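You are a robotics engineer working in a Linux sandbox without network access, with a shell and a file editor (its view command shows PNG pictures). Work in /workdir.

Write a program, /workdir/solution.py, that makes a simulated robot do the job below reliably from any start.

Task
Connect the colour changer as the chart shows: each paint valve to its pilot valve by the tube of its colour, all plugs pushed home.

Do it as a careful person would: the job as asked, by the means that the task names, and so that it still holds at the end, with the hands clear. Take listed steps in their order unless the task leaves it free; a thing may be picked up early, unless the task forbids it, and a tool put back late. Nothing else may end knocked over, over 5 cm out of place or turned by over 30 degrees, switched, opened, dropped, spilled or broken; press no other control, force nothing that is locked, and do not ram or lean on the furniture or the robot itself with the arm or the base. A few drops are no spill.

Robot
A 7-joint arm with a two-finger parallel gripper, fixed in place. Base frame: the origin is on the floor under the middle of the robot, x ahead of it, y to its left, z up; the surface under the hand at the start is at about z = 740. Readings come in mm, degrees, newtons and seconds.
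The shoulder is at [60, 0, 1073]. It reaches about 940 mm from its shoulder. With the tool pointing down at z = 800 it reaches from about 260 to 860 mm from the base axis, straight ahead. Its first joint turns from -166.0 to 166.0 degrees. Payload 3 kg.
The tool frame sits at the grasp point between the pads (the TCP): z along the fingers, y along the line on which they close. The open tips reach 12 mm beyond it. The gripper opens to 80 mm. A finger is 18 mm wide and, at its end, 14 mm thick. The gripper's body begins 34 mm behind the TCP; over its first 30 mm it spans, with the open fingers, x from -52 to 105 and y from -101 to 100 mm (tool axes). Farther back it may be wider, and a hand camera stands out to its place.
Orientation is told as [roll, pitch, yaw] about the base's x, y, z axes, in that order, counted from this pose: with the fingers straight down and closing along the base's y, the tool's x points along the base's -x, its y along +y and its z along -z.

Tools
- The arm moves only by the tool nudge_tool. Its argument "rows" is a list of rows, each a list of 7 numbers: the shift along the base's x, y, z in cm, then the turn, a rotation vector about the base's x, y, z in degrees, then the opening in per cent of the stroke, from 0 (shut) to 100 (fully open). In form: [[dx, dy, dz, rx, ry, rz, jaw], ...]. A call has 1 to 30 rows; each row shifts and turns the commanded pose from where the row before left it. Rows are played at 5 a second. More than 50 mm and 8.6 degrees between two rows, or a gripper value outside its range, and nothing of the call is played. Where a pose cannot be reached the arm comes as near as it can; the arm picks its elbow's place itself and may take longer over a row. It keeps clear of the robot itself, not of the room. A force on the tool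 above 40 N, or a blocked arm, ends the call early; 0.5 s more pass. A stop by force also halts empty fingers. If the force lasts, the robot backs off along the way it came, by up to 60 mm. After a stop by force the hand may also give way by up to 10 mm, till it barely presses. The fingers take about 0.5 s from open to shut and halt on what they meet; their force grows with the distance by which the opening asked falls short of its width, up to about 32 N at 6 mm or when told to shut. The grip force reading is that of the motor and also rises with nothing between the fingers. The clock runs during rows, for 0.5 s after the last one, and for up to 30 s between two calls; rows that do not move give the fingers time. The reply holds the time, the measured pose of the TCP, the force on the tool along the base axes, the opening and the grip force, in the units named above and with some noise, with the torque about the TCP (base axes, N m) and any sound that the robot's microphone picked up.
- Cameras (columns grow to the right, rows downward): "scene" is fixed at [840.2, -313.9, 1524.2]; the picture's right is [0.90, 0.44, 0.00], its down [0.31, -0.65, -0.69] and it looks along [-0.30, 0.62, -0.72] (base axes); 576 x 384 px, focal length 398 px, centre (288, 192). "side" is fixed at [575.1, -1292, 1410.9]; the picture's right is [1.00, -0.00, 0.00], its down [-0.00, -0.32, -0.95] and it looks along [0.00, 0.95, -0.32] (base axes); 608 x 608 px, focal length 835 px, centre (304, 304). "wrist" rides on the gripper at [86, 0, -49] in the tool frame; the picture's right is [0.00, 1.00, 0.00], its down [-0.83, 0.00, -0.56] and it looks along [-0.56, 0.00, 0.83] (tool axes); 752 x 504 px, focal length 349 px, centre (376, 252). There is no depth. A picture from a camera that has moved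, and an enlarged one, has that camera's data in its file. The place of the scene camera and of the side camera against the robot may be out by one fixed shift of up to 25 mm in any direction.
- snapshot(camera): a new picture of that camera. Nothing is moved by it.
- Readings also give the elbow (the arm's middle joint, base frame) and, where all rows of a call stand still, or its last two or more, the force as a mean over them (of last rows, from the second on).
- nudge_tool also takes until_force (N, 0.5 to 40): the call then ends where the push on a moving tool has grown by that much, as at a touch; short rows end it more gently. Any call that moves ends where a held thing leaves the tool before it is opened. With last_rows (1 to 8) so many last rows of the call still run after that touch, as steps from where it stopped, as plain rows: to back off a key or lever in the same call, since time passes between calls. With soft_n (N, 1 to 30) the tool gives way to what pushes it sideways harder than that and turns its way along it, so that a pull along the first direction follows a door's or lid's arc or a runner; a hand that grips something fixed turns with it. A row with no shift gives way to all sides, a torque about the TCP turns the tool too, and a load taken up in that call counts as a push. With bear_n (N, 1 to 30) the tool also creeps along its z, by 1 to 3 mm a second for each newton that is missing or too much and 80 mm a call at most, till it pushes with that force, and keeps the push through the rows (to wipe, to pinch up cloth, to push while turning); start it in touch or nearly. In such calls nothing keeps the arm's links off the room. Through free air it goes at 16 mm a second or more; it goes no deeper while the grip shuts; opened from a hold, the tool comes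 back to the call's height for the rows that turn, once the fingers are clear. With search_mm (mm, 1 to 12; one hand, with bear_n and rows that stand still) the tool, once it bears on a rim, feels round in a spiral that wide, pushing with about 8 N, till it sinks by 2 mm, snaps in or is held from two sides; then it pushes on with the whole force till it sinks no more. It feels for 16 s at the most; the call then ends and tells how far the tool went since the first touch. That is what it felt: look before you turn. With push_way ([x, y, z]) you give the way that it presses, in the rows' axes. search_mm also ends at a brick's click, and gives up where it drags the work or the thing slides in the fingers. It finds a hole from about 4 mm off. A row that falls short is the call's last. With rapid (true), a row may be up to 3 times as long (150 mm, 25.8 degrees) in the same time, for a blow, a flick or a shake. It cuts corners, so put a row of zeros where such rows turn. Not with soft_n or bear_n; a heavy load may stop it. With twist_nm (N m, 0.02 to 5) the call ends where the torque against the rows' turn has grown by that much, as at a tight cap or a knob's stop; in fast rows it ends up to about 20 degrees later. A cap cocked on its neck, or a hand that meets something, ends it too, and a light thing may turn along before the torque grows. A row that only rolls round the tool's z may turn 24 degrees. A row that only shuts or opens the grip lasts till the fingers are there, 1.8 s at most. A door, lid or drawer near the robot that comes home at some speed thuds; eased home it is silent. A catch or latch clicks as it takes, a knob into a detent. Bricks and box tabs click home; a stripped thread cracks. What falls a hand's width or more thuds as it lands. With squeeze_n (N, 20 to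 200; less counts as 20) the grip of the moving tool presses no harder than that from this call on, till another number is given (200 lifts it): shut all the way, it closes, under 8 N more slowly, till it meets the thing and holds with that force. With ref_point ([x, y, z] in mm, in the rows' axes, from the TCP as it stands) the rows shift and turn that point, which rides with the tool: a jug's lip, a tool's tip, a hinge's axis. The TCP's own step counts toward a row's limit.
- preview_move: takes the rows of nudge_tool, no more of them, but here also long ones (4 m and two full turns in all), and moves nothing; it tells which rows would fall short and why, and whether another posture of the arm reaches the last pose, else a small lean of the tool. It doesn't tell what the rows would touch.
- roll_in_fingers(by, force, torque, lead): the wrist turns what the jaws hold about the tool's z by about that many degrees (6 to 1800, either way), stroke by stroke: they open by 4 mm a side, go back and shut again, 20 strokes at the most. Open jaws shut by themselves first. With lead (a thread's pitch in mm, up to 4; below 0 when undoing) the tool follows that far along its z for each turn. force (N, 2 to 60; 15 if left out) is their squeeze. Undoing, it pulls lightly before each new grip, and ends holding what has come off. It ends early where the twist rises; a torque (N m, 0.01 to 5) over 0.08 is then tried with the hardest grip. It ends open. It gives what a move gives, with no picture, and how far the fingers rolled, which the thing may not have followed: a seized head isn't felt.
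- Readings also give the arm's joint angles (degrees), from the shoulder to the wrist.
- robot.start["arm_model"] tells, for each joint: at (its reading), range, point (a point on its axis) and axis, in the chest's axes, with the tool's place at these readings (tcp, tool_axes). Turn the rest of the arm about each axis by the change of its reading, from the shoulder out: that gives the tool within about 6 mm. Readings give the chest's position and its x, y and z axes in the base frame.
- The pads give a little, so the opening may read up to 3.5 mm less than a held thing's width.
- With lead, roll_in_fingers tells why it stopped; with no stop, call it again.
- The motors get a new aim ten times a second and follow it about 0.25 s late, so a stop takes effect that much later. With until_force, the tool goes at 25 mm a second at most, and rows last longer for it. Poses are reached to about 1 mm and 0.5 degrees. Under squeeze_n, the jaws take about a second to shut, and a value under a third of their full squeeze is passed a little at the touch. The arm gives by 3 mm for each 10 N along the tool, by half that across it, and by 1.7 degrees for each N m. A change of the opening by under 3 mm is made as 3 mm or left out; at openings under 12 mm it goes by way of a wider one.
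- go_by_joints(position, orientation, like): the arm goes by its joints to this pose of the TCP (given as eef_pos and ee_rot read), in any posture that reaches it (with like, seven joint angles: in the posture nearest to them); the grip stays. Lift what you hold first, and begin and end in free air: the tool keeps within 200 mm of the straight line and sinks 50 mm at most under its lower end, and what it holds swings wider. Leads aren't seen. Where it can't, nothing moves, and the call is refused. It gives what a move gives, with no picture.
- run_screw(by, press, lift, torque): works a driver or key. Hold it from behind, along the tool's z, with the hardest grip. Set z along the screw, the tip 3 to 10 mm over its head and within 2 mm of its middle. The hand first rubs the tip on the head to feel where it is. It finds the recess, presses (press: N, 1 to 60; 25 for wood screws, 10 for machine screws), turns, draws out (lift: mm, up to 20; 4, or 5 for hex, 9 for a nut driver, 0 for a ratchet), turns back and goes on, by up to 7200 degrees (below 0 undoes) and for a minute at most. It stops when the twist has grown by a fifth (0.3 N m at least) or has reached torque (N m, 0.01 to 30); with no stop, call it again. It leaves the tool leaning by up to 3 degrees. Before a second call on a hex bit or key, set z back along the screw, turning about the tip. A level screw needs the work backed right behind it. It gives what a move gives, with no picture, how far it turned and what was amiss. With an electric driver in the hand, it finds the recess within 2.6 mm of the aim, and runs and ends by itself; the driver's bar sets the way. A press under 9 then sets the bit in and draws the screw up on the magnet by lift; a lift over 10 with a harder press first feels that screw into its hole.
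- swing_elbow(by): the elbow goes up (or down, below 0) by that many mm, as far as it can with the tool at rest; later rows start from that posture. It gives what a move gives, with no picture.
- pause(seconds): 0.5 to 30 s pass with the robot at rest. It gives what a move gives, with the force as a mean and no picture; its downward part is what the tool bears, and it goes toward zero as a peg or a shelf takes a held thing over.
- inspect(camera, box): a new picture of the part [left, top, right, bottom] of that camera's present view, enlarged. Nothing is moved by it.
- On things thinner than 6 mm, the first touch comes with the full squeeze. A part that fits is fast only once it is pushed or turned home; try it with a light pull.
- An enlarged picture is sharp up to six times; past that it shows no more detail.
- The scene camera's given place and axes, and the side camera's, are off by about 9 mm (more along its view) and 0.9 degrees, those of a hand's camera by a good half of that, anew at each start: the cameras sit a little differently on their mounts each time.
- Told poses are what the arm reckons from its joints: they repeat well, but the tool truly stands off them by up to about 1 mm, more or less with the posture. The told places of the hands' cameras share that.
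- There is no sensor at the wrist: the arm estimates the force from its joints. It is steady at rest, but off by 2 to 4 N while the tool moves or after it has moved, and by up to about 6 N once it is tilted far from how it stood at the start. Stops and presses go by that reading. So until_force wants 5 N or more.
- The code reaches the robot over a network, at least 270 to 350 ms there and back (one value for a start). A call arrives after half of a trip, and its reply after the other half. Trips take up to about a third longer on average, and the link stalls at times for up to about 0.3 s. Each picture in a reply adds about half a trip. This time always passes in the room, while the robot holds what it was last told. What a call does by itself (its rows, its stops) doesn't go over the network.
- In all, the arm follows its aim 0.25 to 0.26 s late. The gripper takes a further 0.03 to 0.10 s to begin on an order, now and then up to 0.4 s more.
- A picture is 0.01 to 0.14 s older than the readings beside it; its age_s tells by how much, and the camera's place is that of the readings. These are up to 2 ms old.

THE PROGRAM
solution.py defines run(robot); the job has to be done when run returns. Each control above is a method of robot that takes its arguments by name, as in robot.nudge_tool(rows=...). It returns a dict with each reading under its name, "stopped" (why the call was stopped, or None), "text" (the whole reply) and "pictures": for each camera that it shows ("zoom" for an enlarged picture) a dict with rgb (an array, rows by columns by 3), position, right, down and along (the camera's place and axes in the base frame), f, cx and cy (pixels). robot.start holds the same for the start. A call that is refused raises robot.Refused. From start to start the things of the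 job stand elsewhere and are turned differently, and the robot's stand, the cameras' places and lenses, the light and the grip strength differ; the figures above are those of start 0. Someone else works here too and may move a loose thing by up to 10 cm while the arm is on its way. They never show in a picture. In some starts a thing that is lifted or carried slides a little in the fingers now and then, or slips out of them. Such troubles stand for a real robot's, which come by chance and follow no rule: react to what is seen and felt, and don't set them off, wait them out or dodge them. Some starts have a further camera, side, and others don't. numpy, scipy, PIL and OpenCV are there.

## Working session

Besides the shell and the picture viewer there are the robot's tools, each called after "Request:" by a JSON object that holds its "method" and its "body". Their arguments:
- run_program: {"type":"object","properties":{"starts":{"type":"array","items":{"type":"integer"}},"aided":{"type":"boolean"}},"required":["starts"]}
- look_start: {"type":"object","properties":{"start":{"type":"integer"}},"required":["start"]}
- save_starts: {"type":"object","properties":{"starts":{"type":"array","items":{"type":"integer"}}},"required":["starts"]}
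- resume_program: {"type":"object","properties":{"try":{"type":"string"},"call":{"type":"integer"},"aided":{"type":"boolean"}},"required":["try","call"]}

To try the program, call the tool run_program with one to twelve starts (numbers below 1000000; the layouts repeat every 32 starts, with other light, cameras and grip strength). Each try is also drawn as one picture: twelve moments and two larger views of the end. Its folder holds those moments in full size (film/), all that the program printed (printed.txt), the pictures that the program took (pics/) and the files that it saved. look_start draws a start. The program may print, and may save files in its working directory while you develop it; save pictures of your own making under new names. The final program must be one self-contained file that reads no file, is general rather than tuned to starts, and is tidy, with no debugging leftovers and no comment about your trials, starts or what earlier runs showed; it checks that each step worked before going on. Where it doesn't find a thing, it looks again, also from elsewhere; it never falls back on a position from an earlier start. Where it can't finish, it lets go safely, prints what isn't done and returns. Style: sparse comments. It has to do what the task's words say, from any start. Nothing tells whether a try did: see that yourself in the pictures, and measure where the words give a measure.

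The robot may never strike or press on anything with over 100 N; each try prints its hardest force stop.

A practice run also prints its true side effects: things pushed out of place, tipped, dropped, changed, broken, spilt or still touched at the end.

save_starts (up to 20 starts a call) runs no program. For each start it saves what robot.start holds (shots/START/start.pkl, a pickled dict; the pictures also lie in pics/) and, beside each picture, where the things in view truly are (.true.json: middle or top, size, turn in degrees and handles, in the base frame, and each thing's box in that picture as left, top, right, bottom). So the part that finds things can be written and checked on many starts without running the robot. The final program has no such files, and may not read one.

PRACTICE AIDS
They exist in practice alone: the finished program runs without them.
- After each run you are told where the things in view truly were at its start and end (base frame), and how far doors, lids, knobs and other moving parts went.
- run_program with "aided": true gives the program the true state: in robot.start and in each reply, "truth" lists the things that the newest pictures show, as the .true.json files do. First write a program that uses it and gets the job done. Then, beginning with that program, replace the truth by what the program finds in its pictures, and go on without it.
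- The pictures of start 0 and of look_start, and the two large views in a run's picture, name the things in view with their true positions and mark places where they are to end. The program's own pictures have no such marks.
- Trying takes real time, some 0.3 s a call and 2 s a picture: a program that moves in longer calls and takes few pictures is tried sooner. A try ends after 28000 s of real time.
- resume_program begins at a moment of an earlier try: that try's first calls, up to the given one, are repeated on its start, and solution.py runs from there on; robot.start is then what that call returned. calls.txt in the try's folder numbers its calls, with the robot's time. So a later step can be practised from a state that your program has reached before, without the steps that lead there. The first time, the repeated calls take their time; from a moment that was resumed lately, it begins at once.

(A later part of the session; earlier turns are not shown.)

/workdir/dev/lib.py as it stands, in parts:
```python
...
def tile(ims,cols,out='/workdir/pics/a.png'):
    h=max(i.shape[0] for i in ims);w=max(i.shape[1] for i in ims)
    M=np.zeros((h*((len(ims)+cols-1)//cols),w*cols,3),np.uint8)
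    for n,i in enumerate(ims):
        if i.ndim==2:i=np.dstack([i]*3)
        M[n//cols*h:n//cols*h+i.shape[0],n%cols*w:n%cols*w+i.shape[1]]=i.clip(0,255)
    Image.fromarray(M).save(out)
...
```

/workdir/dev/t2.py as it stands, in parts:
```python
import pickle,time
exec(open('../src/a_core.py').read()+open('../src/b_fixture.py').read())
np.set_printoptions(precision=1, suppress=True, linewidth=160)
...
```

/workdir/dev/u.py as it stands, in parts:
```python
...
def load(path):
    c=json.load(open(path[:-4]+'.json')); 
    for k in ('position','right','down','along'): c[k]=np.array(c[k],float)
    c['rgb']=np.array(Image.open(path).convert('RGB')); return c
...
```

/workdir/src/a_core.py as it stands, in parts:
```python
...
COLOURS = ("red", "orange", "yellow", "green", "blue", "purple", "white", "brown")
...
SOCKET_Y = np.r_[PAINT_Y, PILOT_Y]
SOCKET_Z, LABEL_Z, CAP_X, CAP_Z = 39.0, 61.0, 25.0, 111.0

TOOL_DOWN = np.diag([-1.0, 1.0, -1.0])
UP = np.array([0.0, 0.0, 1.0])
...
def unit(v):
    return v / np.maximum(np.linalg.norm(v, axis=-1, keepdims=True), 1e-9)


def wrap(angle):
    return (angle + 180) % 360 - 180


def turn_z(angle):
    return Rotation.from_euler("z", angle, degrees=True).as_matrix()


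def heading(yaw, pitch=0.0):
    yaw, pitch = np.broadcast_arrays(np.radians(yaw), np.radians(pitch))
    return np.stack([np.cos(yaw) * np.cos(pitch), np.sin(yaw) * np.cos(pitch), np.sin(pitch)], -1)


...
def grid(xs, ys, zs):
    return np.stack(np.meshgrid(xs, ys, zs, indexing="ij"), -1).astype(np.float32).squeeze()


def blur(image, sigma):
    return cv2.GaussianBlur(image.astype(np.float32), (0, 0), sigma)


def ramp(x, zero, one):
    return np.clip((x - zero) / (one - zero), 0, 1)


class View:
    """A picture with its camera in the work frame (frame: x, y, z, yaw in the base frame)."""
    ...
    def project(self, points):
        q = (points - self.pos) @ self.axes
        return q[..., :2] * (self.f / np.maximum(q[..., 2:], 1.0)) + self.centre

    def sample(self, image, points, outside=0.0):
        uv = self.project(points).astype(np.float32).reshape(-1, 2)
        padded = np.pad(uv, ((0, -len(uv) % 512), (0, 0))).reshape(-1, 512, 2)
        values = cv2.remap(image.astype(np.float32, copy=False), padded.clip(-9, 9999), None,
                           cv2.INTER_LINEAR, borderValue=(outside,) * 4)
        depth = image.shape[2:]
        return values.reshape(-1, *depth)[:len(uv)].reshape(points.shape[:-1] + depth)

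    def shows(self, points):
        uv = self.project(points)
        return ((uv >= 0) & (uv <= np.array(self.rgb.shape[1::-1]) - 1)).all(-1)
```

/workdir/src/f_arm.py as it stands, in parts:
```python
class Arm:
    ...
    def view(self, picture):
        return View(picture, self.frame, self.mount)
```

```bash
cd /workdir; for s in 12 25; do cat runs/008_start$s/trace.txt | sed 's/F \[[^]]*\] w [0-9.]*//; s/  */ /g' | cut -c1-210; done; grep -c "out of" runs/008*/trace.txt; tail -qn1 runs/008*/log.txt
```

```text
1 2.4 [-130.1 -0.3 220.1] [ -0.3 -11.9 0. ] [ 41. -8. -3. 151. 2. 26. -10.] []
3 4.9 [-100. -0.4 140.2] [ 0.1 -20. 0.1] [ 39. 10. 3. 149. 23. 2. -27.] []
5 7.7 [-120. 229.9 110.4] [ 0. -19.9 -30. ] [122. 25. -51. 143. 9. 10. 52.] []
6 9.7 [-120.1 230. 110.6] [ 0. -20. -29.9] [ 96. 17. -31. 142. -33. 13. 83.] []
8 12.4 [-89.7 200. 129.6] [19.8 -8.1 -0.1] [ 17. 18. 41. 139. 22. 17. -12.] []
9 13.7 [-89.8 200.5 130.1] [20. -8.1 -0.1] [ 27. 16. 32. 138. 31. 18. -18.] []
11 16.2 [-80.8 19. 100.5] [ -0.2 -25. 0.1] [ 29. 19. 15. 147. 19. -11. -23.] []
13 18.6 [-110.1 -150.7 130.2] [-19.9 -17.7 -0. ] [ 75. 22. -45. 145. 20. -2. -27.] []
14 21.1 [-109.7 -149.8 129.7] [-19.8 -18. -0.1] [ 59. 18. -41. 142. -43. -0. 24.] []
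16 23.9 [-130.3 -179.9 111. ] [ -0.4 -21.9 28. ] [-44. 30. 54. 140. -15. 13. -54.] []
17 26.0 [-130.1 -180.5 110.4] [ -0.2 -22. 28.1] [-14. 19. 31. 138. 34. 16. -91.] []
19 28.8 [-129.7 -320.2 200. ] [-0.1 11.9 -0.4] [ 6. 22. 2. 106. -9. 61. -32.] []
21 30.8 [ -59.9 -229.9 199.5] [-0.1 27.1 -0.2] [ 17. 34. 4. 88. -13. 84. -20.] []
23 32.9 [-130.4 -139.3 199.6] [ 0.2 12.1 -0. ] [ 16. 9. 8. 126. -7. 57. -17.] []
25 35.8 [-129.7 140.9 199. ] [ 0.1 12.2 -0. ] [ 32. 5. 23. 132. 0. 56. 10.] []
27 37.8 [-59.8 230.2 199.4] [-0.1 26.8 -0.2] [39. 28. 25. 99. -3. 80. 20.] []
29 39.9 [-129.7 319.8 199.1] [ 0.1 12. -0.1] [ 44. 15. 30. 120. -2. 57. 30.] []
31 43.0 [-39.6 -0.1 288.6] [ 0.5 -27.9 -0.4] [ 28. -4. 12. 140. 12. 16. -16.] []
35 46.8 [-189.8 100.5 129. ] [ 0.2 -25.3 -0.1] [ 17. 5. 45. 165. 37. -17. -22.] []
36 48.1 [-189.5 100.8 59. ] [ 0.2 -25.1 -0. ] [ 25. 25. 34. 161. 33. -33. -24.] []
37 49.3 [-189.9 100.2 128.9] [ 0.2 -25.2 -0.1] [ 21. 5. 40. 166. 34. -16. -20.] []
38 51.7 [-49.5 286.9 128.2] [ 0. -25. -0.] [ 59. 37. 24. 101. 126. -33. -106.] []
39 53.0 [-29.9 286.5 48.9] [ 0.2 -25.1 -0. ] [ 63. 47. 18. 97. 118. -28. -98.] []
40 54.2 [-59.3 286. 128.3] [ 0.2 -25.2 -0. ] [ 60. 35. 22. 104. 125. -31. -104.] []
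41 55.6 [-74.3 247.4 142.2] [ 0.3 -17.8 -0. ] [ 66. 32. 4. 100. 163. -33. -142.] ['out of reach, approached as far as the arm can: row 2 (row 2: joint 5, 6 at its end (1 is at the shoulder); short by 40.0 mm an
42 61.3 [-130.3 100. 200. ] [ 0.2 12. 0.2] [ 52. 4. -2. 133. 2. 55. 4.] []
43 63.6 [-199.2 0.2 130.4] [ 0.3 -25. -30.4] [ 31. 1. -4. 155. -98. 5. 109.] []
44 67.5 [-199.1 -0. 59.2] [ 0.1 -25. -30.2] [ -49. 48. 71. 154. -120. 46. 106.] []
45 68.7 [-200.1 -0.7 129.9] [ 0.1 -24.8 -30.3] [ -64. 42. 89. 158. -104. 43. 96.] []
46 71.3 [ -50.3 -285.9 129.5] [ 0. -24.9 -0. ] [-55. 65. 69. 114. -76. 37. 7.] []
47 72.5 [ -29.7 -285.3 49.9] [ -0.1 -24.9 -0. ] [-47. 72. 60. 106. -83. 33. 10.] []
48 73.7 [ -60.5 -286. 129.5] [ -0.2 -25. -0.1] [-56. 64. 69. 116. -77. 36. 8.] []
49 76.1 [-130.2 0.3 199.5] [-0.3 11.9 -0.3] [-44. 45. 88. 129. -47. 73. 28.] []
50 79.9 [-130.1 0.1 199.7] [-0.1 12.2 -0.2] [ 35. 4. 3. 133. -2. 56. -5.] []
51 82.5 [-191. 200.1 129.6] [ -0.3 -25.3 35.4] [ 53. 6. 22. 150. 100. 0. -106.] []
52 83.7 [-190.6 200.2 60.1] [ -0.4 -25.4 35.5] [ 70. 19. 0. 140. 135. 5. -144.] []
53 85.1 [-190.3 200.4 130. ] [ -0.2 -25.2 35.4] [ 58. 6. 17. 150. 99. 1. -105.] []
54 87.2 [-50.4 286.1 130.7] [ -0.4 -25. 0.1] [118. 31. -43. 130. 44. 8. -4.] []
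55 88.5 [-30.6 286.1 49.3] [ -0.4 -25.2 0.4] [100. 41. -24. 122. 51. -0. -12.] []
56 89.8 [-60.7 286.2 128.9] [ -0.3 -25.2 0.4] [118. 30. -42. 132. 43. 6. -4.] []
57 91.8 [-130.4 199.5 199.5] [ 0.1 11.7 -0. ] [126. 15. -67. 129. 20. 58. 2.] []
58 94.5 [-129.8 199.8 200.3] [ 0. 12.2 -0.1] [ 66. 6. -5. 129. 5. 56. 13.] []
59 98.1 [-150.2 -400.3 129.7] [ 0. -25.1 -29.8] [ 6. 27. -4. 121. 43. 10. -53.] []
60 99.4 [-150.6 -400.1 60.6] [ -0.2 -25.2 -29.8] [ -2. 37. 6. 117. 49. 2. -61.] []
61 100.6 [-150.9 -399.7 130. ] [ -0.1 -25.2 -29.9] [ 8. 27. -5. 121. 44. 10. -54.] []
62 102.2 [ -50.1 -285.8 130. ] [ -0.3 -25.3 0.2] [ 8. 28. 6. 118. 39. 16. -69.] []
63 103.4 [ -30.3 -285.6 50.8] [ -0.2 -25.4 0.1] [ 6. 40. 11. 111. 42. 9. -72.] []
64 104.6 [ -60.1 -285.1 129.6] [ -0.2 -25.4 -0. ] [ 7. 27. 7. 120. 41. 15. -71.] []
65 106.6 [-131.1 -399.9 200.3] [-0.1 11.9 -0. ] [ 18. 32. -18. 93. 1. 65. -44.] []
66 108.7 [-100.5 -400.1 130.5] [ -0.2 -25.3 30.1] [ -5. 35. 3. 101. 34. 43. -102.] []
67 109.9 [-100.2 -400.1 59.9] [ -0.2 -25.3 30.1] [ -6. 43. 5. 99. 36. 38. -106.] []
68 111.1 [-100.2 -399.5 129.6] [ -0.1 -25.2 30. ] [ -6. 35. 4. 102. 34. 43. -102.] []
69 112.9 [ -50.4 -286.1 129.8] [ 0. -25.4 -0.2] [ 10. 28. 4. 118. 42. 16. -70.] []
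70 114.2 [ -30.8 -285.5 50.2] [ 0. -25.4 -0. ] [ 9. 40. 8. 111. 47. 11. -76.] []
71 115.5 [ -60.4 -285.8 129.9] [ -0.1 -25.4 -0.1] [ 10. 27. 4. 120. 44. 16. -72.] []
72 117.5 [-130.6 -400.1 199.7] [-0.3 11.9 -0. ] [ 20. 32. -20. 93. 3. 65. -45.] []
73 122.4 [-60.4 450.4 129.9] [ -0.3 -25.3 -30.1] [ 93. 33. -9. 106. -33. 38. 96.] []
74 123.3 [-60.9 450.3 129.9] [ -0.1 -25.3 -29.9] [ 93. 33. -9. 106. -33. 37. 96.] []
75 124.4 [-61. 450.3 129.8] [ -0.1 -25.3 -29.9] [ 93. 33. -9. 106. -33. 37. 96.] []
76 126.1 [-50.2 286.3 129.7] [ 0. -25.5 -0.1] [ 74. 22. -10. 130. -46. 7. 65.] []
77 127.3 [-31. 286.6 50.5] [ -0.2 -25.1 0.1] [ 79. 36. -17. 122. -49. -0. 71.] []
78 128.5 [-60.5 286.9 129.9] [ -0.2 -25.3 0.2] [ 76. 20. -11. 131. -46. 7. 66.] []
79 130.5 [-130.5 450. 200.1] [ 0.1 11.7 0.2] [ 65. 25. 20. 104. -1. 61. 40.] []
1 2.4 [-129.6 -0.2 219.8] [ 0.1 -11.8 -0.1] [ 33. 12. -10. 124. 12. 34. -32.] []
3 4.9 [-100. -0.2 140.7] [ -0.1 -19.8 0. ] [ 28. 26. -2. 120. 25. 16. -41.] []
5 7.7 [-119.7 229.9 110.8] [ -0.1 -19.9 -29.8] [ 87. 29. -36. 131. 20. 10. 23.] []
7 10.6 [-89.6 200.2 131. ] [20.2 -8. 0.1] [ 42. 25. -0. 117. 36. 37. -34.] []
9 13.3 [-80.2 19.5 100.6] [ -0.2 -24.9 0. ] [ 32. 32. 0. 118. 43. 8. -55.] []
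11 15.7 [-109.3 -150.8 130.8] [-20. -18. 0.1] [ 44. 37. -28. 112. 24. 10. -41.] []
13 18.4 [-129.6 -179.8 110.6] [ -0.1 -21.8 28.1] [ 7. 37. 1. 101. 33. 37. -91.] []
15 21.2 [-165.9 -286.8 200.1] [-0.2 12.1 -0.3] [ 17. 48. -21. 67. 7. 76. -45.] []
17 23.5 [-142.3 -174. 199.7] [ 0. 27.1 -0.1] [ 28. 48. -21. 66. 0. 91. -35.] []
19 25.4 [-129.6 -140.8 199.8] [-0.1 11.9 -0.2] [ 32. 36. -21. 87. 6. 69. -34.] []
21 28.4 [-129.4 140.2 200.3] [-0.1 11.8 -0.2] [ 51. 20. -13. 111. 3. 62. -9.] []
23 30.6 [-59.4 229.7 199.6] [ 0.1 26.9 -0.1] [ 54. 42. -10. 73. 7. 92. -2.] []
25 32.9 [-130. 319.8 199.7] [-0.2 12.1 0.1] [ 63. 20. -8. 109. 5. 63. 7.] []
27 36.2 [-39.3 -0.4 289.1] [ -0.2 -27.8 0.1] [ 39. 17. -12. 111. 25. 27. -37.] []
31 39.8 [-190.9 100.3 129.8] [ -0.2 -25.1 0. ] [ 28. 14. 14. 142. 61. -2. -66.] []
32 41.4 [-189. 100. 59.4] [ 0. -25. -0.1] [ 30. 28. 12. 126. 114. -3. -121.] []
33 42.9 [-190.1 99.2 128.9] [ 0.1 -24.8 -0.1] [ 31. 14. 10. 141. 62. -1. -67.] []
34 44.9 [-49.3 285.8 129.8] [ 0. -24.7 -0.2] [ 79. 32. -23. 119. 35. 9. -18.] []
35 46.2 [-29.5 285.2 49.8] [ 0. -24.9 -0.2] [ 69. 43. -13. 111. 38. 3. -22.] []
36 47.4 [-60.4 285.8 128.7] [ 0.1 -25. -0.1] [ 78. 30. -22. 122. 34. 7. -17.] []
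37 49.4 [-130.5 99.2 199.2] [-0.1 11.9 -0.3] [ 71. 25. -40. 109. 15. 64. -20.] []
38 51.5 [-129.9 100.3 200. ] [ 0.1 12. -0.2] [ 38. 20. -4. 109. -1. 62. -10.] []
39 53.5 [-200.7 -0.2 130.3] [ -0.2 -25.2 -30. ] [ 39. 16. -16. 144. -4. -5. 14.] []
40 54.7 [-200.9 0.1 59.9] [ -0.3 -25.1 -29.8] [ 35. 28. -12. 142. -4. -14. 14.] []
41 56.0 [-201.1 -0.1 130. ] [ -0.1 -24.9 -29.8] [ 38. 16. -16. 144. -3. -5. 13.] []
42 58.5 [ -50.7 -285.3 129.8] [ -0.2 -24.9 0.1] [-13. 57. 27. 72. -8. 35. -40.] []
43 59.9 [ -30.3 -285.6 49.6] [ -0.2 -25. 0.1] [ -8. 70. 25. 60. -9. 34. -41.] []
44 61.3 [ -60.1 -285.7 129.2] [ -0.3 -25.1 0.1] [-14. 56. 27. 75. -8. 34. -41.] []
45 63.8 [-131.2 0.1 200.3] [-0.2 12.1 0. ] [ 6. 26. 22. 103. -14. 65. -10.] []
46 66.0 [-190.4 200.5 129.6] [ -0.6 -24.9 35.2] [-13. 20. 55. 148. 11. 2. -54.] []
47 67.2 [-190.8 200.6 59.7] [ -0.3 -25. 35.3] [ 0. 31. 39. 145. 7. -8. -55.] []
48 68.5 [-190.6 200.2 130.3] [ -0.4 -24.9 35.1] [-14. 20. 55. 148. 8. 2. -52.] []
49 70.5 [-50.5 286.9 129.6] [ -0.2 -25. 0.1] [ 65. 29. -12. 121. 9. 6. 2.] []
50 71.8 [-29.9 287.4 50.4] [ -0.2 -25.1 0.1] [ 61. 42. -8. 114. 10. 0. 1.] []
51 73.0 [-60.9 286.6 128.8] [ -0.2 -25.1 0.1] [ 65. 28. -12. 124. 8. 4. 3.] []
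52 75.1 [-130.1 200.1 200. ] [ 0.1 12. 0.3] [ 59. 19. -16. 112. 6. 62. -5.] []
53 78.7 [-150. -399.7 129.4] [ -0.2 -24.8 -29.7] [ 7. 54. -15. 74. 34. 33. -40.] []
54 80.0 [-150. -399.8 59.6] [ -0.3 -25. -29.7] [ 5. 62. -12. 70. 35. 28. -41.] []
55 81.5 [-150. -399.6 129.8] [ -0.4 -25. -29.7] [ 6. 54. -14. 74. 33. 32. -39.] []
56 83.1 [ -50.2 -285.3 129.4] [ -0.5 -24.9 0.2] [ 9. 54. -4. 71. 30. 38. -59.] []
57 84.5 [ -29.8 -285.1 50.2] [ -0.4 -25.1 0. ] [ 9. 67. -3. 59. 29. 36. -58.] []
58 86.0 [ -59.6 -285.3 130. ] [ -0.4 -25.2 0. ] [ 9. 52. -5. 74. 32. 37. -61.] []
59 88.1 [-198.7 -326.4 200.1] [-0.2 11.9 -0.1] [ 13. 49. -21. 66. 7. 76. -49.] []
60 90.2 [-125.5 -380.6 147.1] [ 1.7 -15.9 22.2] [ -4. 75. -3. 25. 19. 76. -76.] ['out of reach, approached as far as the arm can: row 5 (row 5: the arm is stretched; short by 13.0 mm and 4.0 degrees)']
61 91.4 [-124.7 -381.7 141.9] [ 1.5 -16.5 22.3] [ -4. 76. -3. 25. 19. 76. -76.] ['out of reach, approached as far as the arm can: row 1 (row 1: the arm is stretched; short by 26.0 mm and 3.0 degrees)']
62 92.5 [-124.9 -381.5 141.6] [ 1.4 -16.5 22.8] [ -4. 76. -2. 26. 19. 76. -76.] ['out of reach, approached as far as the arm can: row 1 (row 1: the arm is stretched; short by 16.0 mm and 5.0 degrees)']
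63 94.5 [ -49.8 -285.8 130.5] [ 0.2 -25.5 -0.1] [ 6. 54. 0. 71. 26. 38. -58.] []
64 96.0 [ -29.7 -286.2 50.5] [ 0.2 -25.5 0. ] [ 6. 67. 1. 59. 25. 36. -57.] []
65 97.5 [ -59.6 -286. 130.7] [ -0.1 -25.2 0. ] [ 5. 52. 1. 74. 25. 36. -58.] []
66 99.5 [-198.4 -327.5 200.8] [ 0. 11.8 -0.2] [ 10. 48. -16. 65. 4. 76. -48.] []
67 103.9 [-59.9 451. 129.8] [ -0.1 -25.4 -30.4] [ 90. 36. -24. 108. -18. 26. 72.] []
68 105.0 [-60. 450.7 130.2] [ 0.1 -25.4 -30.2] [ 90. 36. -24. 108. -18. 26. 72.] []
69 106.0 [-60. 450.7 130.2] [ 0.1 -25.4 -30.2] [ 90. 36. -24. 108. -18. 26. 72.] []
70 107.6 [-49.6 287.4 130.8] [ 0.3 -25.5 0.2] [ 51. 28. -1. 121. -18. 5. 22.] []
71 108.8 [-30.2 286.9 50.5] [ 0.3 -25.3 -0.2] [ 53. 41. -3. 113. -18. 0. 24.] []
72 110.2 [-59.6 286.9 129.9] [ 0.3 -25.3 -0.1] [ 52. 27. -2. 123. -18. 5. 23.] []
73 112.2 [-130.3 451.4 200. ] [-0.2 12. -0.1] [ 55. 27. 14. 100. -2. 65. 24.] []
runs/008_start12/trace.txt:1
runs/008_start18/trace.txt:0
runs/008_start25/trace.txt:3
runs/008_start6/trace.txt:1
[18] cal 11 [523.1 381.5 740.7  45. ] [-0.7  4.3 -3.8 -0.1  0.2  0.4] 0.13
[14] cal 12 [663.8 451.8 740.5  45. ] [-5.1 -2.5 -2.2  0.1 -0.5  0.3] 0.4
[14] cal 12 [700.4 347.5 741.4  45. ] [ 6.6  4.2 -6.3  0.1  0.2  0.4] 0.26
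[16] cal 12 [557.9 348.9 740.3  45.1] [ 0.3  0.7  5.  -0.1 -0.4 -0.3] 0.36
```

```bash
cd /workdir/dev; cat > t4.py <<'EOF'
from lib import *
ims=[];crops=[]
for f in sorted(glob.glob('../runs/008*/*data.pkl'))+glob.glob('../runs/007_start[05]/*data.pkl'):
    d=pickle.load(open(f,'rb'));V=[View(p,d[0],d[1]) for p in d[2][:6]]
    px=np.concatenate([v.sample(v.rgb,grid(np.arange(-250,-5,.7),np.arange(-450,450,.7),0)).reshape(-1,3) for v in V])
    px=px[px.min(1)>0]
    g=np.median(px,0);print(f,g)
    q=px*(g.mean()/g)
    h,s,v=cv2.split(cv2.cvtColor((q/255)[None].astype(np.float32),cv2.COLOR_RGB2HSV));h,s,v=h[0],s[0],v[0]
    m=s>0.25
    im=np.zeros((520,600,3));hh=wrap(h-160)+160
    x=np.where(hh<80,(hh+20)*4,400+(hh-80)*0.75).astype(int).clip(0,599)
    im[(259-v[m]*240).astype(int).clip(0,259),x[m]]=px[m]
    im[(519-s[m]*250).astype(int),x[m]]=px[m]
    for t in range(0,80,10): im[::4,(t+20)*4]=128
    ims.append(im)
tile(ims,3)
EOF
python3 t4.py
```

```text
../runs/008_start12/0034_data.pkl [150.9 159.9 166.4]
../runs/008_start18/0030_data.pkl [178.8 176.  172.2]
../runs/008_start25/0030_data.pkl [173.4 179.2 180.6]
../runs/008_start6/0032_data.pkl [196.9 203.6 201.9]
../runs/007_start0/0028_data.pkl [222.  218.8 213.5]
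../runs/007_start5/0028_data.pkl [180.2 178.1 180.9]
```

View /workdir/pics/a.png

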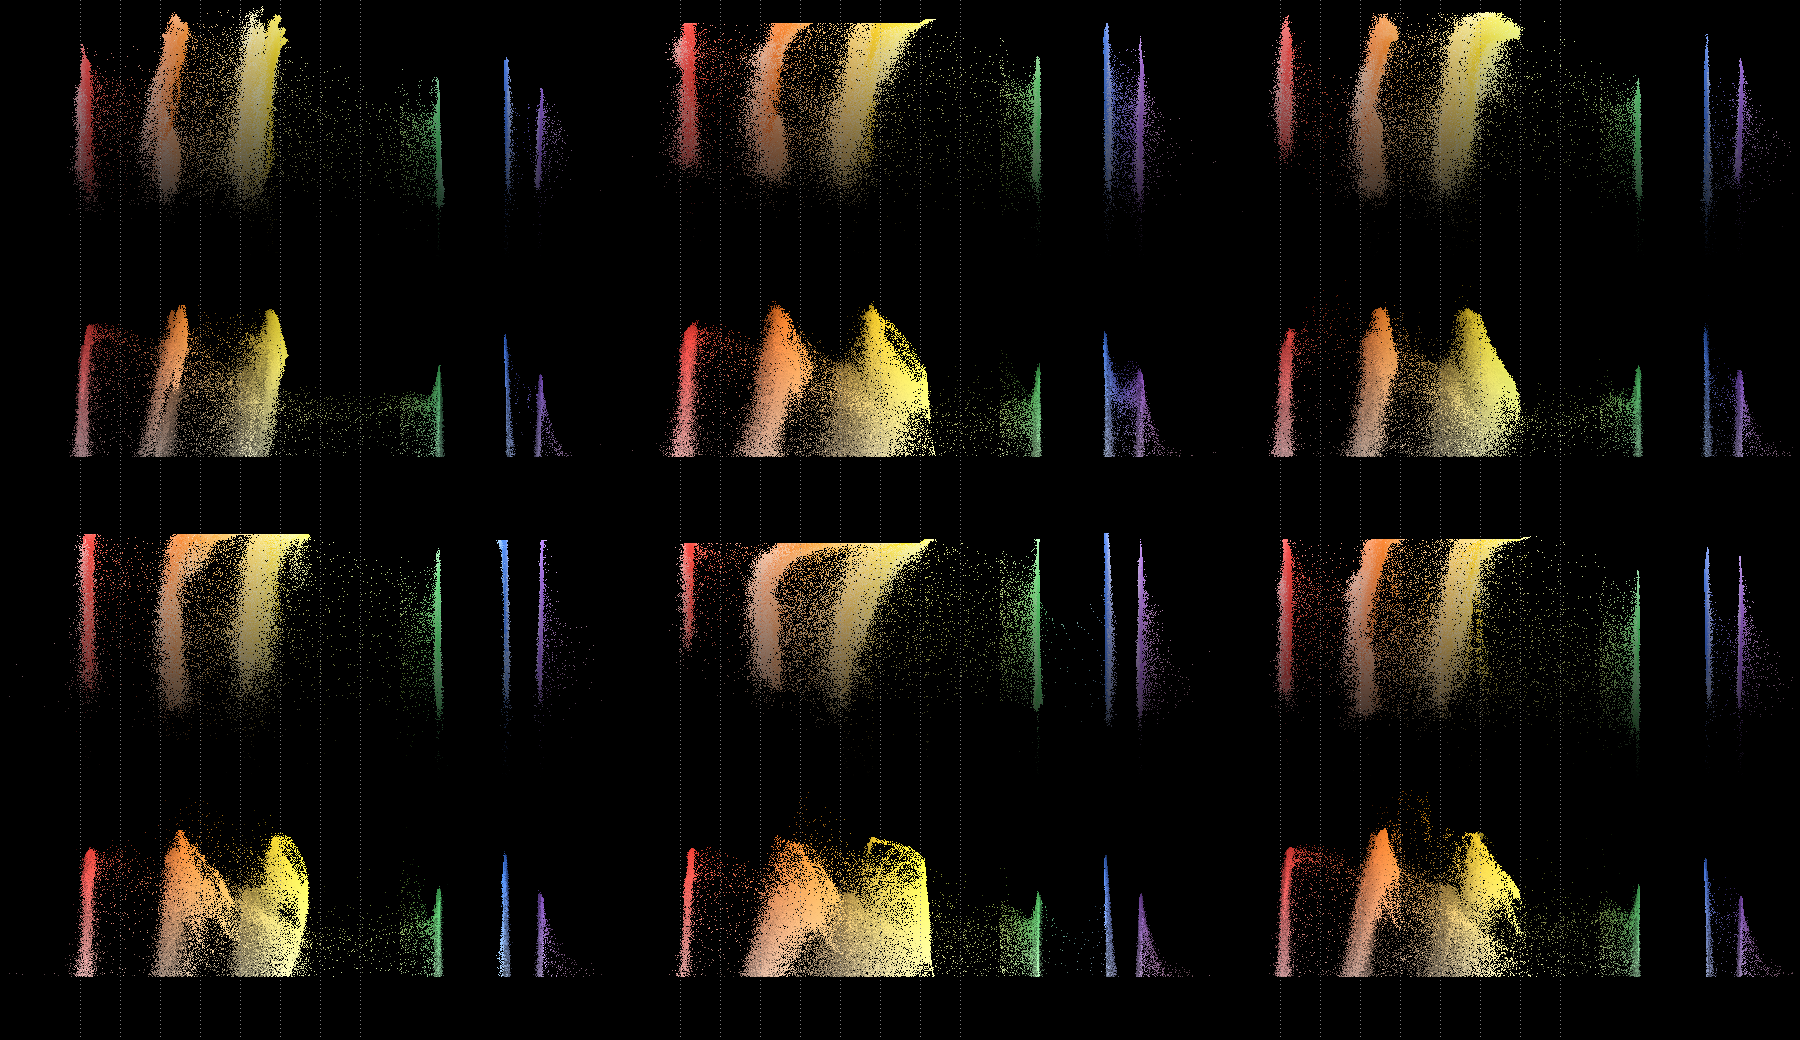

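```bash
cd /workdir/src; python3 - <<'EOF'
s=open('a_core.py').read()
s=s.replace('''TOOL_DOWN =''','''# A plug's pin, barrel and ferrule: (rear, front, rear radius, front radius) from the barrel's middle
PLUG_PARTS = np.array([[13.0, 25, 2.5, 2.5], [-13, 13, 6.4, 6.4], [-22, -13, 3, 4.5]])
PLUG_TIP, PLUG_SHOULDER, PLUG_TAIL, PLUG_R = 25.0, 13.0, -22.0, 6.5
TUBE_LENGTH, TUBE_R, TUBE_STEP = 350.0, 2.2, 5.0

TOOL_DOWN =''')
open('a_core.py','w').write(s)
EOF
cat > c_see.py <<'EOF'
def colour_planes(rgb, grey):
    """Brightness and the two chroma components, balanced so that `grey` is neutral."""
    r, g, b = np.moveaxis(rgb.astype(np.float32) * np.float32(grey.mean() / grey), -1, 0)
    return (r + g + b) / 3, r - (g + b) / 2, (g - b) * np.float32(0.866)


def neutral_of(rgb):
    pixels = rgb[::4, ::4].reshape(-1, 3).astype(float)
    low, high = pixels.min(1), pixels.max(1)
    pixels = pixels[(low > 50) & (high < 245) & (low > 0.72 * high)]
    return np.median(pixels / pixels.mean(1, keepdims=True), 0) if len(pixels) > 50 else np.ones(3)


class Sight(View):
    """A wrist view with a soft mask for each tube colour and for brass."""

    BANDS = {"red": (-25, 12), "orange": (12, 38), "brown": (10, 35), "yellow": (42, 75),
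             "brass": (33, 68), "green": (90, 175), "blue": (190, 243), "purple": (247, 315)}

    def __init__(self, picture, frame, mount):
        super().__init__(picture, frame, mount)
        self.light, self.a, self.b = colour_planes(self.rgb, neutral_of(self.rgb))
        a, b = blur(self.a, 0.6), blur(self.b, 0.6)
        hue, chroma = np.degrees(np.arctan2(b, a)), np.hypot(a, b)
        small = cv2.medianBlur(self.light[::3, ::3].clip(0, 255).astype(np.uint8), 21)
        ground = np.maximum(cv2.resize(small, hue.shape[::-1]).astype(np.float32), 60)
        tinted = ramp(chroma / (self.light + 40), 0.10, 0.24)
        self.masks = {name: tinted * ramp(abs(wrap(hue - (lo + hi) / 2)) - (hi - lo) / 2, 2, -2)
                      for name, (lo, hi) in self.BANDS.items()}
        level = (ground + np.percentile(ground, 70)) / 2
        vivid = cv2.dilate(chroma * self.masks["orange"], np.ones((5, 5))) / level
        self.masks["orange"] *= ramp(vivid, 0.48, 0.62)
        self.masks["brown"] *= ramp(vivid, 0.68, 0.54)
        pale = blur(self.light, 0.7)
        self.masks["white"] = (1 - tinted) * ramp(pale / np.minimum(ground, 225), 1.02, 1.12)

    def contrast(self, name):
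        """A picture that is higher on the named material than around it."""
        if name == "white":
            return self.light
        hue = np.radians(np.mean(self.BANDS[name]))
        return self.a * np.float32(np.cos(hue)) + self.b * np.float32(np.sin(hue))

    def clear(self, points):
        """Whether points are in the picture and not behind the open fingers."""
        u, v = np.moveaxis((self.project(points) - self.centre) / self.f, -1, 0)
        return self.shows(points) & ~((v > 0.2) & (abs(u) > 0.25) & (abs(u) < 0.45 + v))


def agreement(sights, images, points):
    """Mean of the images over the sights that show each point; a single sight counts half."""
    seen = [sight.clear(points) for sight in sights]
    total = sum(sight.sample(image, points) * ok for sight, image, ok in zip(sights, images, seen))
    return (total / np.maximum(sum(seen), 2)).astype(np.float32)


class Plug:
    """pose: the barrel's middle (x, y, z), then the pin's yaw and pitch."""

    def __init__(self, colour, pose):
        self.colour, self.pose = colour, np.array(pose, float)
        self.score, self.tube, self.socket = 0.0, np.zeros((0, 3)), None

    @property
    def pos(self):
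        return self.pose[:3]

    @property
    def axis(self):
        return heading(*self.pose[3:])

    def along(self, distances):
        return self.pos + np.multiply.outer(distances, self.axis)


def plug_axes(pose):
    axis, side = heading(*pose[3:]), heading(pose[3] + 90)
    return np.stack([axis, side, heading(pose[3], pose[4] + 90)], 1)


def plug_outline(view, pose):
    """Visible outline of each part: plug-frame points, picture normals, part, whether on the barrel."""
    axes = plug_axes(pose)
    eye = (view.pos - pose[:3]) @ axes

    def seen(points):
        return view.project(points @ axes.T + pose[:3])

    def surface(s, radius, angle):
        return np.stack(np.broadcast_arrays(s, radius * np.cos(angle), radius * np.sin(angle)), -1)

    facing, apart = np.arctan2(eye[2], eye[1]), np.hypot(*eye[1:])
    outlines, hulls = [], []
    for rear, front, r0, r1 in PLUG_PARTS:
        r_at_eye = r0 + (r1 - r0) * (eye[0] - rear) / (front - rear)
        limb = np.arccos(np.clip(r_at_eye / apart, -1, 1))
        angles = np.linspace(-np.pi, np.pi, int(5 * r1), endpoint=False)
        points, beside, rims = [], [], []
        for s, radius, cap_shows in ((rear, r0, eye[0] < rear), (front, r1, eye[0] > front)):
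            edge = facing + angles[(abs(angles) < limb) != cap_shows]
            points.append(surface(s, radius, edge))
            beside.append(surface(s, radius, edge + 0.01))
            rims.append(surface(s, radius, angles))
        share = np.arange(1.5, front - rear - 1, 2.5) / (front - rear)
        for side in (-limb, limb) if 0 < limb < np.pi else ():
            for line, t in ((points, share), (beside, share + 0.01)):
                line.append(surface(rear + t * (front - rear), r0 + t * (r1 - r0), facing + side))
        points, rims = np.vstack(points), seen(np.vstack(rims))
        normals = unit(seen(np.vstack(beside)) - seen(points))[:, ::-1] * [1, -1]
        normals *= np.sign(((seen(points) - rims.mean(0)) * normals).sum(1, keepdims=True))
        outlines.append((points, normals))
        hulls.append(cv2.convexHull(rims.astype(np.float32)))

    nearest = 0 if eye[0] > PLUG_SHOULDER else 2 if eye[0] < -PLUG_SHOULDER else 1
    result = []
    for part, (points, normals) in enumerate(outlines):
        inside = np.array([[cv2.pointPolygonTest(hull, tuple(uv), False) > 0 for hull in hulls]
                           for uv in seen(points) + normals])
        show = ~inside[:, abs(np.arange(3) - nearest) < abs(part - nearest)].any(1)
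        show &= points[:, 0] > PLUG_PARTS[2, 0] + 0.1
        result.append((points[show], normals[show], np.full(show.sum(), part), inside[show].any(1)))
    return [np.concatenate(column) for column in zip(*result)]


def edge_profiles(sight, colour, pose, offsets):
    """How strongly the picture steps down across the plug's outline, at offsets in mm."""
    points, normals, part, inner = plug_outline(sight, pose)
    pixels = sight.project(points @ plug_axes(pose).T + pose[:3])
    scale = sight.f / ((pose[:3] - sight.pos) @ sight.axes[:, 2])
    lines = (pixels[:, None] + scale * offsets[:, None] * normals[:, None]).astype(np.float32)
    own, brass = (cv2.remap(sight.contrast(name), lines, None, cv2.INTER_LINEAR,
                            borderMode=cv2.BORDER_REPLICATE) for name in (colour, "brass"))
    profile = np.where((part == 1)[:, None], own, brass)
    distinct = colour not in ("orange", "yellow", "brown")
    profile[inner] = distinct * (2 * profile - own - brass)[inner]
    spacing = offsets[1] - offsets[0]
    sigma = max(0.8 / scale, 0.12)
    steps = -2.5 * sigma / spacing * ndimage.gaussian_filter1d(profile, sigma / spacing, order=1)
    return points, normals, pixels, scale, steps


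def fit_plug(sights, colour, pose, doubt, reaches=(3.0, 2.0, 1.5)):
    """Pulls the plug's outline onto edges; doubt(pose) gives the residuals of what is expected."""
    support = 0.0
    for reach in reaches:
        offsets = np.linspace(-reach - 1, reach + 1, 61)
        found = []
        for sight in sights:
            points, normals, pixels, scale, steps = edge_profiles(sight, colour, pose, offsets)
            best = (steps * np.exp(-0.3 * (offsets / reach) ** 4)).argmax(1)
            weight = ramp(steps[np.arange(len(best)), best], 4, 20)
            target = pixels + scale * offsets[best, None] * normals
            found.append((sight, points, normals * (weight / scale)[:, None], target, weight))

        def misfit(x, found=found):
            axes = plug_axes(x)
            errors = [((sight.project(points @ axes.T + x[:3]) - target) * pull).sum(1)
                      for sight, points, pull, target, _ in found]
            return np.concatenate(errors + [doubt(x)])

        fit = least_squares(misfit, pose, loss="cauchy", f_scale=reach / 3, max_nfev=8)
        weights = np.concatenate([item[-1] for item in found])
        pose, support = fit.x, np.mean(weights * (abs(fit.fun[:len(weights)]) < weights * reach / 2))
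    return pose, support


def plug_score(sights, colour, poses):
    """How well the masks match plugs at these poses, 1 at best."""
    poses = np.asarray(poses)[..., None, :]
    axis, side = heading(poses[..., 3], poses[..., 4]), heading(poses[..., 3] + 90)

    def share(name, spots):
        s, t = np.array(spots, float).T[:, :, None]
        points = poses[..., :3] + s * axis + t * side
        return agreement(sights, [sight.masks[name] for sight in sights], points).mean(-1)

    barrel = share(colour, [(s, t) for s in (-9, -3, 3, 9) for t in (-4.5, 0, 4.5)])
    around = share(colour, [(s, t * u) for s, t in ((-19, 8), (-7, 10), (7, 10), (20, 7)) for u in (-1, 1)])
    pin, ferrule = share("brass", [(19, 0), (23, 0)]), share("brass", [(-16, 0), (-19, 0)])
    tube = share(colour, [(-27, 0), (-31, 0), (-35, 0)]) - share(colour, [(30, 0), (34, 0)])
    return 0.45 * (barrel - around) + 0.2 * (pin + ferrule) + 0.15 * tube


def lying(pose):
    return [0.03 * (pose[2] - PLUG_R), 0.03 * pose[4], min(pose[2] - PLUG_R + 2, 0)]


def find_plugs(sights, colour):
    """The two best plugs of a colour, or fewer."""
    xs, ys = np.arange(-330, 70, 2.0), np.arange(-580, 580, 2.0)
    spots = []
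    for z in (PLUG_R, 17, 28, SOCKET_Z):
        points = grid(xs, ys, z)
        filled = agreement(sights, [sight.masks[colour] for sight in sights], points)
        filled[(points[..., 0] > 0) & (abs(points[..., 1]) < 305)] = 0
        brass = agreement(sights, [sight.masks["brass"] for sight in sights], points)
        thick = blur(filled ** 2, 2) * ramp(cv2.dilate(brass, np.ones((21, 21))), 0.2, 0.6)
        for i, j in np.argwhere((thick > 0.25) & (thick == cv2.dilate(thick, np.ones((9, 9))))):
            spots.append((thick[i, j], xs[i], ys[j], z))
    tries = np.array([[x, y, 0, yaw, 0] for x in range(-6, 7, 2) for y in range(-6, 7, 2)
                      for yaw in range(-180, 180, 10)])
    rough = []
    for _, x, y, z in sorted(spots, reverse=True)[:14]:
        near = [sight for sight in sights if sight.clear(np.array([x, y, z]))]
        poses = tries + [x, y, z, 0, 0]
        scores = plug_score(near, colour, poses) if len(near) > 1 else np.zeros(1)
        rough.append((scores.max(), poses[scores.argmax()], near))
    plugs = []
    for score, pose, near in sorted(rough, key=lambda item: -item[0]):
        if score < 0.35 or len(plugs) == 4 or any(overlap(Plug(colour, pose), p) for p in plugs):
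            continue
        pose, support = fit_plug(near, colour, pose, lying)
        plug = Plug(colour, pose)
        plug.score = (plug_score(near, colour, pose) + support) / 2
        plug.info = (score, plug_score(near, colour, pose), support)  # DEV
        if plug.score > 0.4 and not any(overlap(plug, other) for other in plugs):
            plugs.append(plug)
    return sorted(plugs, key=lambda plug: -plug.score)[:2]


def overlap(one, other):
    a, b = (plug.along(np.arange(-12, 13, 3.0)) * [1, 1, 0.5] for plug in (one, other))
    return np.linalg.norm(a[:, None] - b, axis=-1).min() < 6


def trace_tube(sights, plug, length, goal=None):
    """Follows a tube from its plug by a beam search for a smooth line that all sights agree on."""
    images = [blur(sight.masks[plug.colour], 1.6) for sight in sights]
    bends = np.array([(yaw, pitch) for yaw in (-24, -14, -7, -2, 2, 7, 14, 24) for pitch in (-9, -3, 0, 3, 9)])
    effort = (bends[:, 0] / 40) ** 2 + (bends[:, 1] / 30) ** 2
    paths = plug.along(np.array([[PLUG_TAIL]]))
    angles, costs = np.array([[plug.pose[3] + 180, -plug.pose[4]]]), np.zeros(1)
    for left in np.arange(length - TUBE_STEP, -1, -TUBE_STEP):
        turned = angles[:, None] + bends
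        tips = paths[:, -1:] + TUBE_STEP * heading(turned[..., 0], turned[..., 1])
        cost = costs[:, None] + effort + 1 - agreement(sights, images, tips)
        cost += 0.3 * np.maximum(1 - tips[..., 2], 0) + 0.001 * tips[..., 2]
        rank = cost if goal is None else cost + 0.2 * np.maximum(
            np.linalg.norm(tips - goal, axis=-1) - left - 8, 0)
        order = rank.ravel().argsort()[:1500]
        tips, turned = tips.reshape(-1, 3)[order], turned.reshape(-1, 2)[order]
        cells = np.rint(np.c_[tips / [1.5, 1.5, 2], turned / 10]) @ 1000.0 ** np.arange(5)
        keep = np.sort(np.unique(cells, return_index=True)[1])[:120]
        paths = np.concatenate([paths[order[keep] // len(bends)], tips[keep, None]], 1)
        angles, costs = turned[keep], cost.ravel()[order[keep]]
    return paths[0], agreement(sights, images, paths[0])


def find_tubes(sights):
    """All plugs in sight, each with its share of its tube."""
    plugs = []
    for colour in COLOURS:
        pair = find_plugs(sights, colour)
        for plug in pair:
            line, backing = trace_tube(sights, plug, TUBE_LENGTH if len(pair) == 1 else 0.55 * TUBE_LENGTH)
            plug.tube = line[:np.flatnonzero(np.r_[1, 1, backing[2:]] > 0.35)[-1] + 1]
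        plugs += pair
    return plugs


EOF
cd ../dev; cat >> lib.py <<'EOF'
RGB={'red':(255,0,0),'orange':(255,140,0),'yellow':(220,220,0),'green':(0,200,0),'blue':(0,80,255),'purple':(170,0,255),'white':(0,255,255),'brown':(120,60,20)}
def overlay(v,plugs,k=1.0):
    im=cv2.resize(v.rgb,None,fx=k,fy=k,interpolation=cv2.INTER_CUBIC)
    for p in plugs:
        for q in (v.project(p.tube)+.5)*k-.5 if len(p.tube) else []: cv2.circle(im,(int(q[0]*16),int(q[1]*16)),16,(0,0,0),-1,cv2.LINE_AA,4)
        if v.shows(p.pos):
            pts=plug_outline(v,p.pose)[0]
            for q in (v.project(pts@plug_axes(p.pose).T+p.pos)+.5)*k-.5: cv2.circle(im,(int(q[0]*16),int(q[1]*16)),12 if v.f<500 else 40,(255,0,255),-1,cv2.LINE_AA,4)
    return im
def topview(plugs,k=1.6,y0=480,extra=None):
    im=np.full((int(380*k),int(2*y0*k),3),235,np.uint8)
    P=lambda p:(int((y0-p[1])*k),int((50-p[0])*k))
    cv2.rectangle(im,P([50,307]),P([0,-307]),(90,90,90),-1)
    for y in SOCKET_Y: cv2.circle(im,P([3,y]),3,(255,200,0),-1)
    segs=[]
    for p in plugs:
        for a,b in zip(p.tube,p.tube[1:]): segs.append((a[2],a,b,RGB[p.colour],4.4))
        segs+= [(p.pos[2],*p.along(np.array([-22,25.])),(190,160,60),5),(p.pos[2]+.1,*p.along(np.array([-8,8.])),RGB[p.colour],13)]
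    for z,a,b,c,w in sorted(segs,key=lambda s:s[0]): cv2.line(im,P(a),P(b),c,int(w*k))
    for p in plugs:
        for q in p.tube[5::7]: cv2.putText(im,str(int(round(q[2]))),P(q),0,0.35,(0,0,0))
    if extra: extra(im,P)
    return im
EOF
cat > t5.py <<'EOF'
from lib import *
ims=[]
for f in sorted(glob.glob('../runs/008*/*data.pkl'))+glob.glob('../runs/007_start[05]/*data.pkl'):
    d=pickle.load(open(f,'rb'));t=time.time();V=[Sight(p,d[0],d[1]) for p in d[2][:6]]
    s=int(f.split('start')[1].split('/')[0])
    T=[x for x in json.load(open(f'../shots/{s}/pics/000_scene.true.json'))['things'] if 'plug' in x['name']]
    t1=time.time();plugs=find_tubes(V);print(f,len(plugs),t1-t,time.time()-t1)
    for p in plugs:
        c=turn_z(d[0][3])@p.along(1.5)+d[0][:3];tt=min(T,key=lambda x:np.linalg.norm(c-x['centre']))
        e=(c-tt['centre'])@turn_z(d[0][3])
        if s in (0,6): print(' ',p.colour,p.pose,np.array(p.info)*100,len(p.tube),(e,round(wrap(p.pose[3]+d[0][3]-90-tt['yaw']),1)) if np.linalg.norm(e)<20 else '')
    if s in (0,6,5): ims+=[overlay(V[2],plugs,1.3),topview(plugs,1.0)]
tile(ims,2)
EOF
python3 t5.py
```

```text
../runs/008_start12/0034_data.pkl 16 0.3801093101501465 12.437214374542236
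../runs/008_start18/0030_data.pkl 16 0.4416229724884033 12.298709869384766
../runs/008_start25/0030_data.pkl 16 0.3475055694580078 12.610649824142456
../runs/008_start6/0032_data.pkl 16 0.34276533126831055 11.778510093688965
  red [-122.3  334.3    3.9  -31.6    0.9] [98.3 99.1 88.3] 29 (array([-0.3,  2.4, -1.7]), np.float64(-0.5))
  red [-97.3 375.5   4.  -31.5   0.6] [96.6 97.6 88.8] 35 (array([-0.2,  1.9, -1.7]), np.float64(-0.4))
  orange [-122.8  218.     5.2   38.5   -0.3] [97.3 95.6 75.1] 32 (array([ 0.7,  0.9, -0.5]), np.float64(-0.4))
  orange [-152.9  255.4    4.7   38.6   -0.8] [94.9 91.6 74.2] 24 (array([-0.4,  0.8, -1. ]), np.float64(-0.3))
  yellow [-178.   150.3    4.9   16.2    1. ] [95.8 97.6 78. ] 14 (array([ 0.4,  1.1, -0.8]), np.float64(0.4))
  yellow [-166.2  103.2    4.6   15.5    0.7] [87.5 95.8 76.7] 17 (array([-0.4,  0.8, -1.1]), np.float64(0.6))
  green [-81.1 101.8   5.1  20.3   0.6] [95.5 95.8 88. ] 39 (array([-0.2,  1.1, -0.6]), np.float64(0.4))
  green [-64.5  56.7   5.3  20.5   0.8] [94.4 95.6 83.8] 39 (array([ 0.2,  0.6, -0.3]), np.float64(0.6))
  blue [-61.1 -33.5   5.4  21.4   0.5] [92.1 93.  87.6] 39 (array([-0.4,  0.9, -0.3]), np.float64(0.5))
  blue [-78.4  11.3   5.1  21.4   0.5] [94.  91.5 86. ] 39 (array([-0.2,  1.1, -0.5]), np.float64(0.5))
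  purple [-165.5 -147.4    4.8   19.8    2.1] [96.6 96.2 89.5] 18 
  purple [-185.3 -111.7    5.2   26.6    0.2] [97.  96.1 88.5] 14 
  white [ -84.4 -113.9    5.7   15.8    0.9] [83.  86.1 91.5] 39 
  white [ -69.5 -159.4    6.  -165.3   -0. ] [82.3 57.3 60.6] 39 
  brown [-136.4 -254.2    5.1  -19.1    1.3] [99.7 95.6 71.8] 24 
  brown [-152.1 -299.3    5.1  -17.3    1.9] [100.   94.7  67.5] 20 
../runs/007_start0/0028_data.pkl 16 0.31507039070129395 10.881158113479614
  red [-203.8  302.1    5.2    5.1    0.9] [95.6 95.6 93.4] 22 (array([-0.3,  0. , -0.1]), np.float64(-0.9))
  red [-208.4  349.6    5.2    5.1    0.8] [96.5 95.7 91.5] 21 (array([-0.6, -0.5, -0.1]), np.float64(-1.0))
  orange [-70.3 320.7   5.3  26.1  -1. ] [66.7 58.3 78.5] 39 (array([ 0.1, -0.7, -0. ]), np.float64(-0.9))
  orange [ -57.   274.4    5.5 -155.1    4.4] [75.4 59.6 69.9] 2 (array([-2. , -1.6,  0.3]), np.float64(178.9))
  yellow [-62.  176.    5.9   9.8  -0.4] [94.5 97.1 72.3] 39 (array([ 0.1, -0.1,  0.5]), np.float64(-0.2))
  yellow [-74.2 219.9   5.3   8.2   0.2] [95.7 90.6 76.3] 39 (array([ 0.6, -0.1, -0. ]), np.float64(-0.8))
  green [-97.4  64.3   5.2 -29.4   0.4] [87.6 79.  86.7] 39 (array([-0.2,  0.3, -0.1]), np.float64(-0.4))
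  green [-120.6   22.3    5.6  -32.8    0.9] [81.  80.4 78.6] 39 (array([-0.1, -0. , -0.7]), np.float64(0.2))
  blue [-45.4  18.    5.2  -1.6  -0.1] [93.9 90.  87.2] 39 (array([-1.1, -0.7, -0.1]), np.float64(0.4))
  blue [-47.4 -30.2   5.8  -1.6  -0.1] [92.3 89.  83.8] 39 (array([-1. , -0.1,  0.5]), np.float64(0.4))
  purple [-38.1 -80.5   5.8  -1.1   0.3] [94.  83.8 82.4] 39 
  purple [ -39.4 -128.2    5.9   -1.1   -0.2] [89.9 83.5 78.3] 39 
  white [-175.6 -285.3    6.3   -4.9    3. ] [95.3 92.6 90.7] 28 
  white [-170.1 -236.8    6.6   -5.4    0.9] [89.7 86.3 89.4] 29 
  brown [ -59.4 -282.1    5.3  -30.    -3.3] [95.1 84.4 68.3] 39 
  brown [ -83.7 -323.6    4.9  -30.9   -2.8] [85.7 77.8 61.5] 39 
../runs/007_start5/0028_data.pkl 15 0.3303816318511963 11.419479370117188
```

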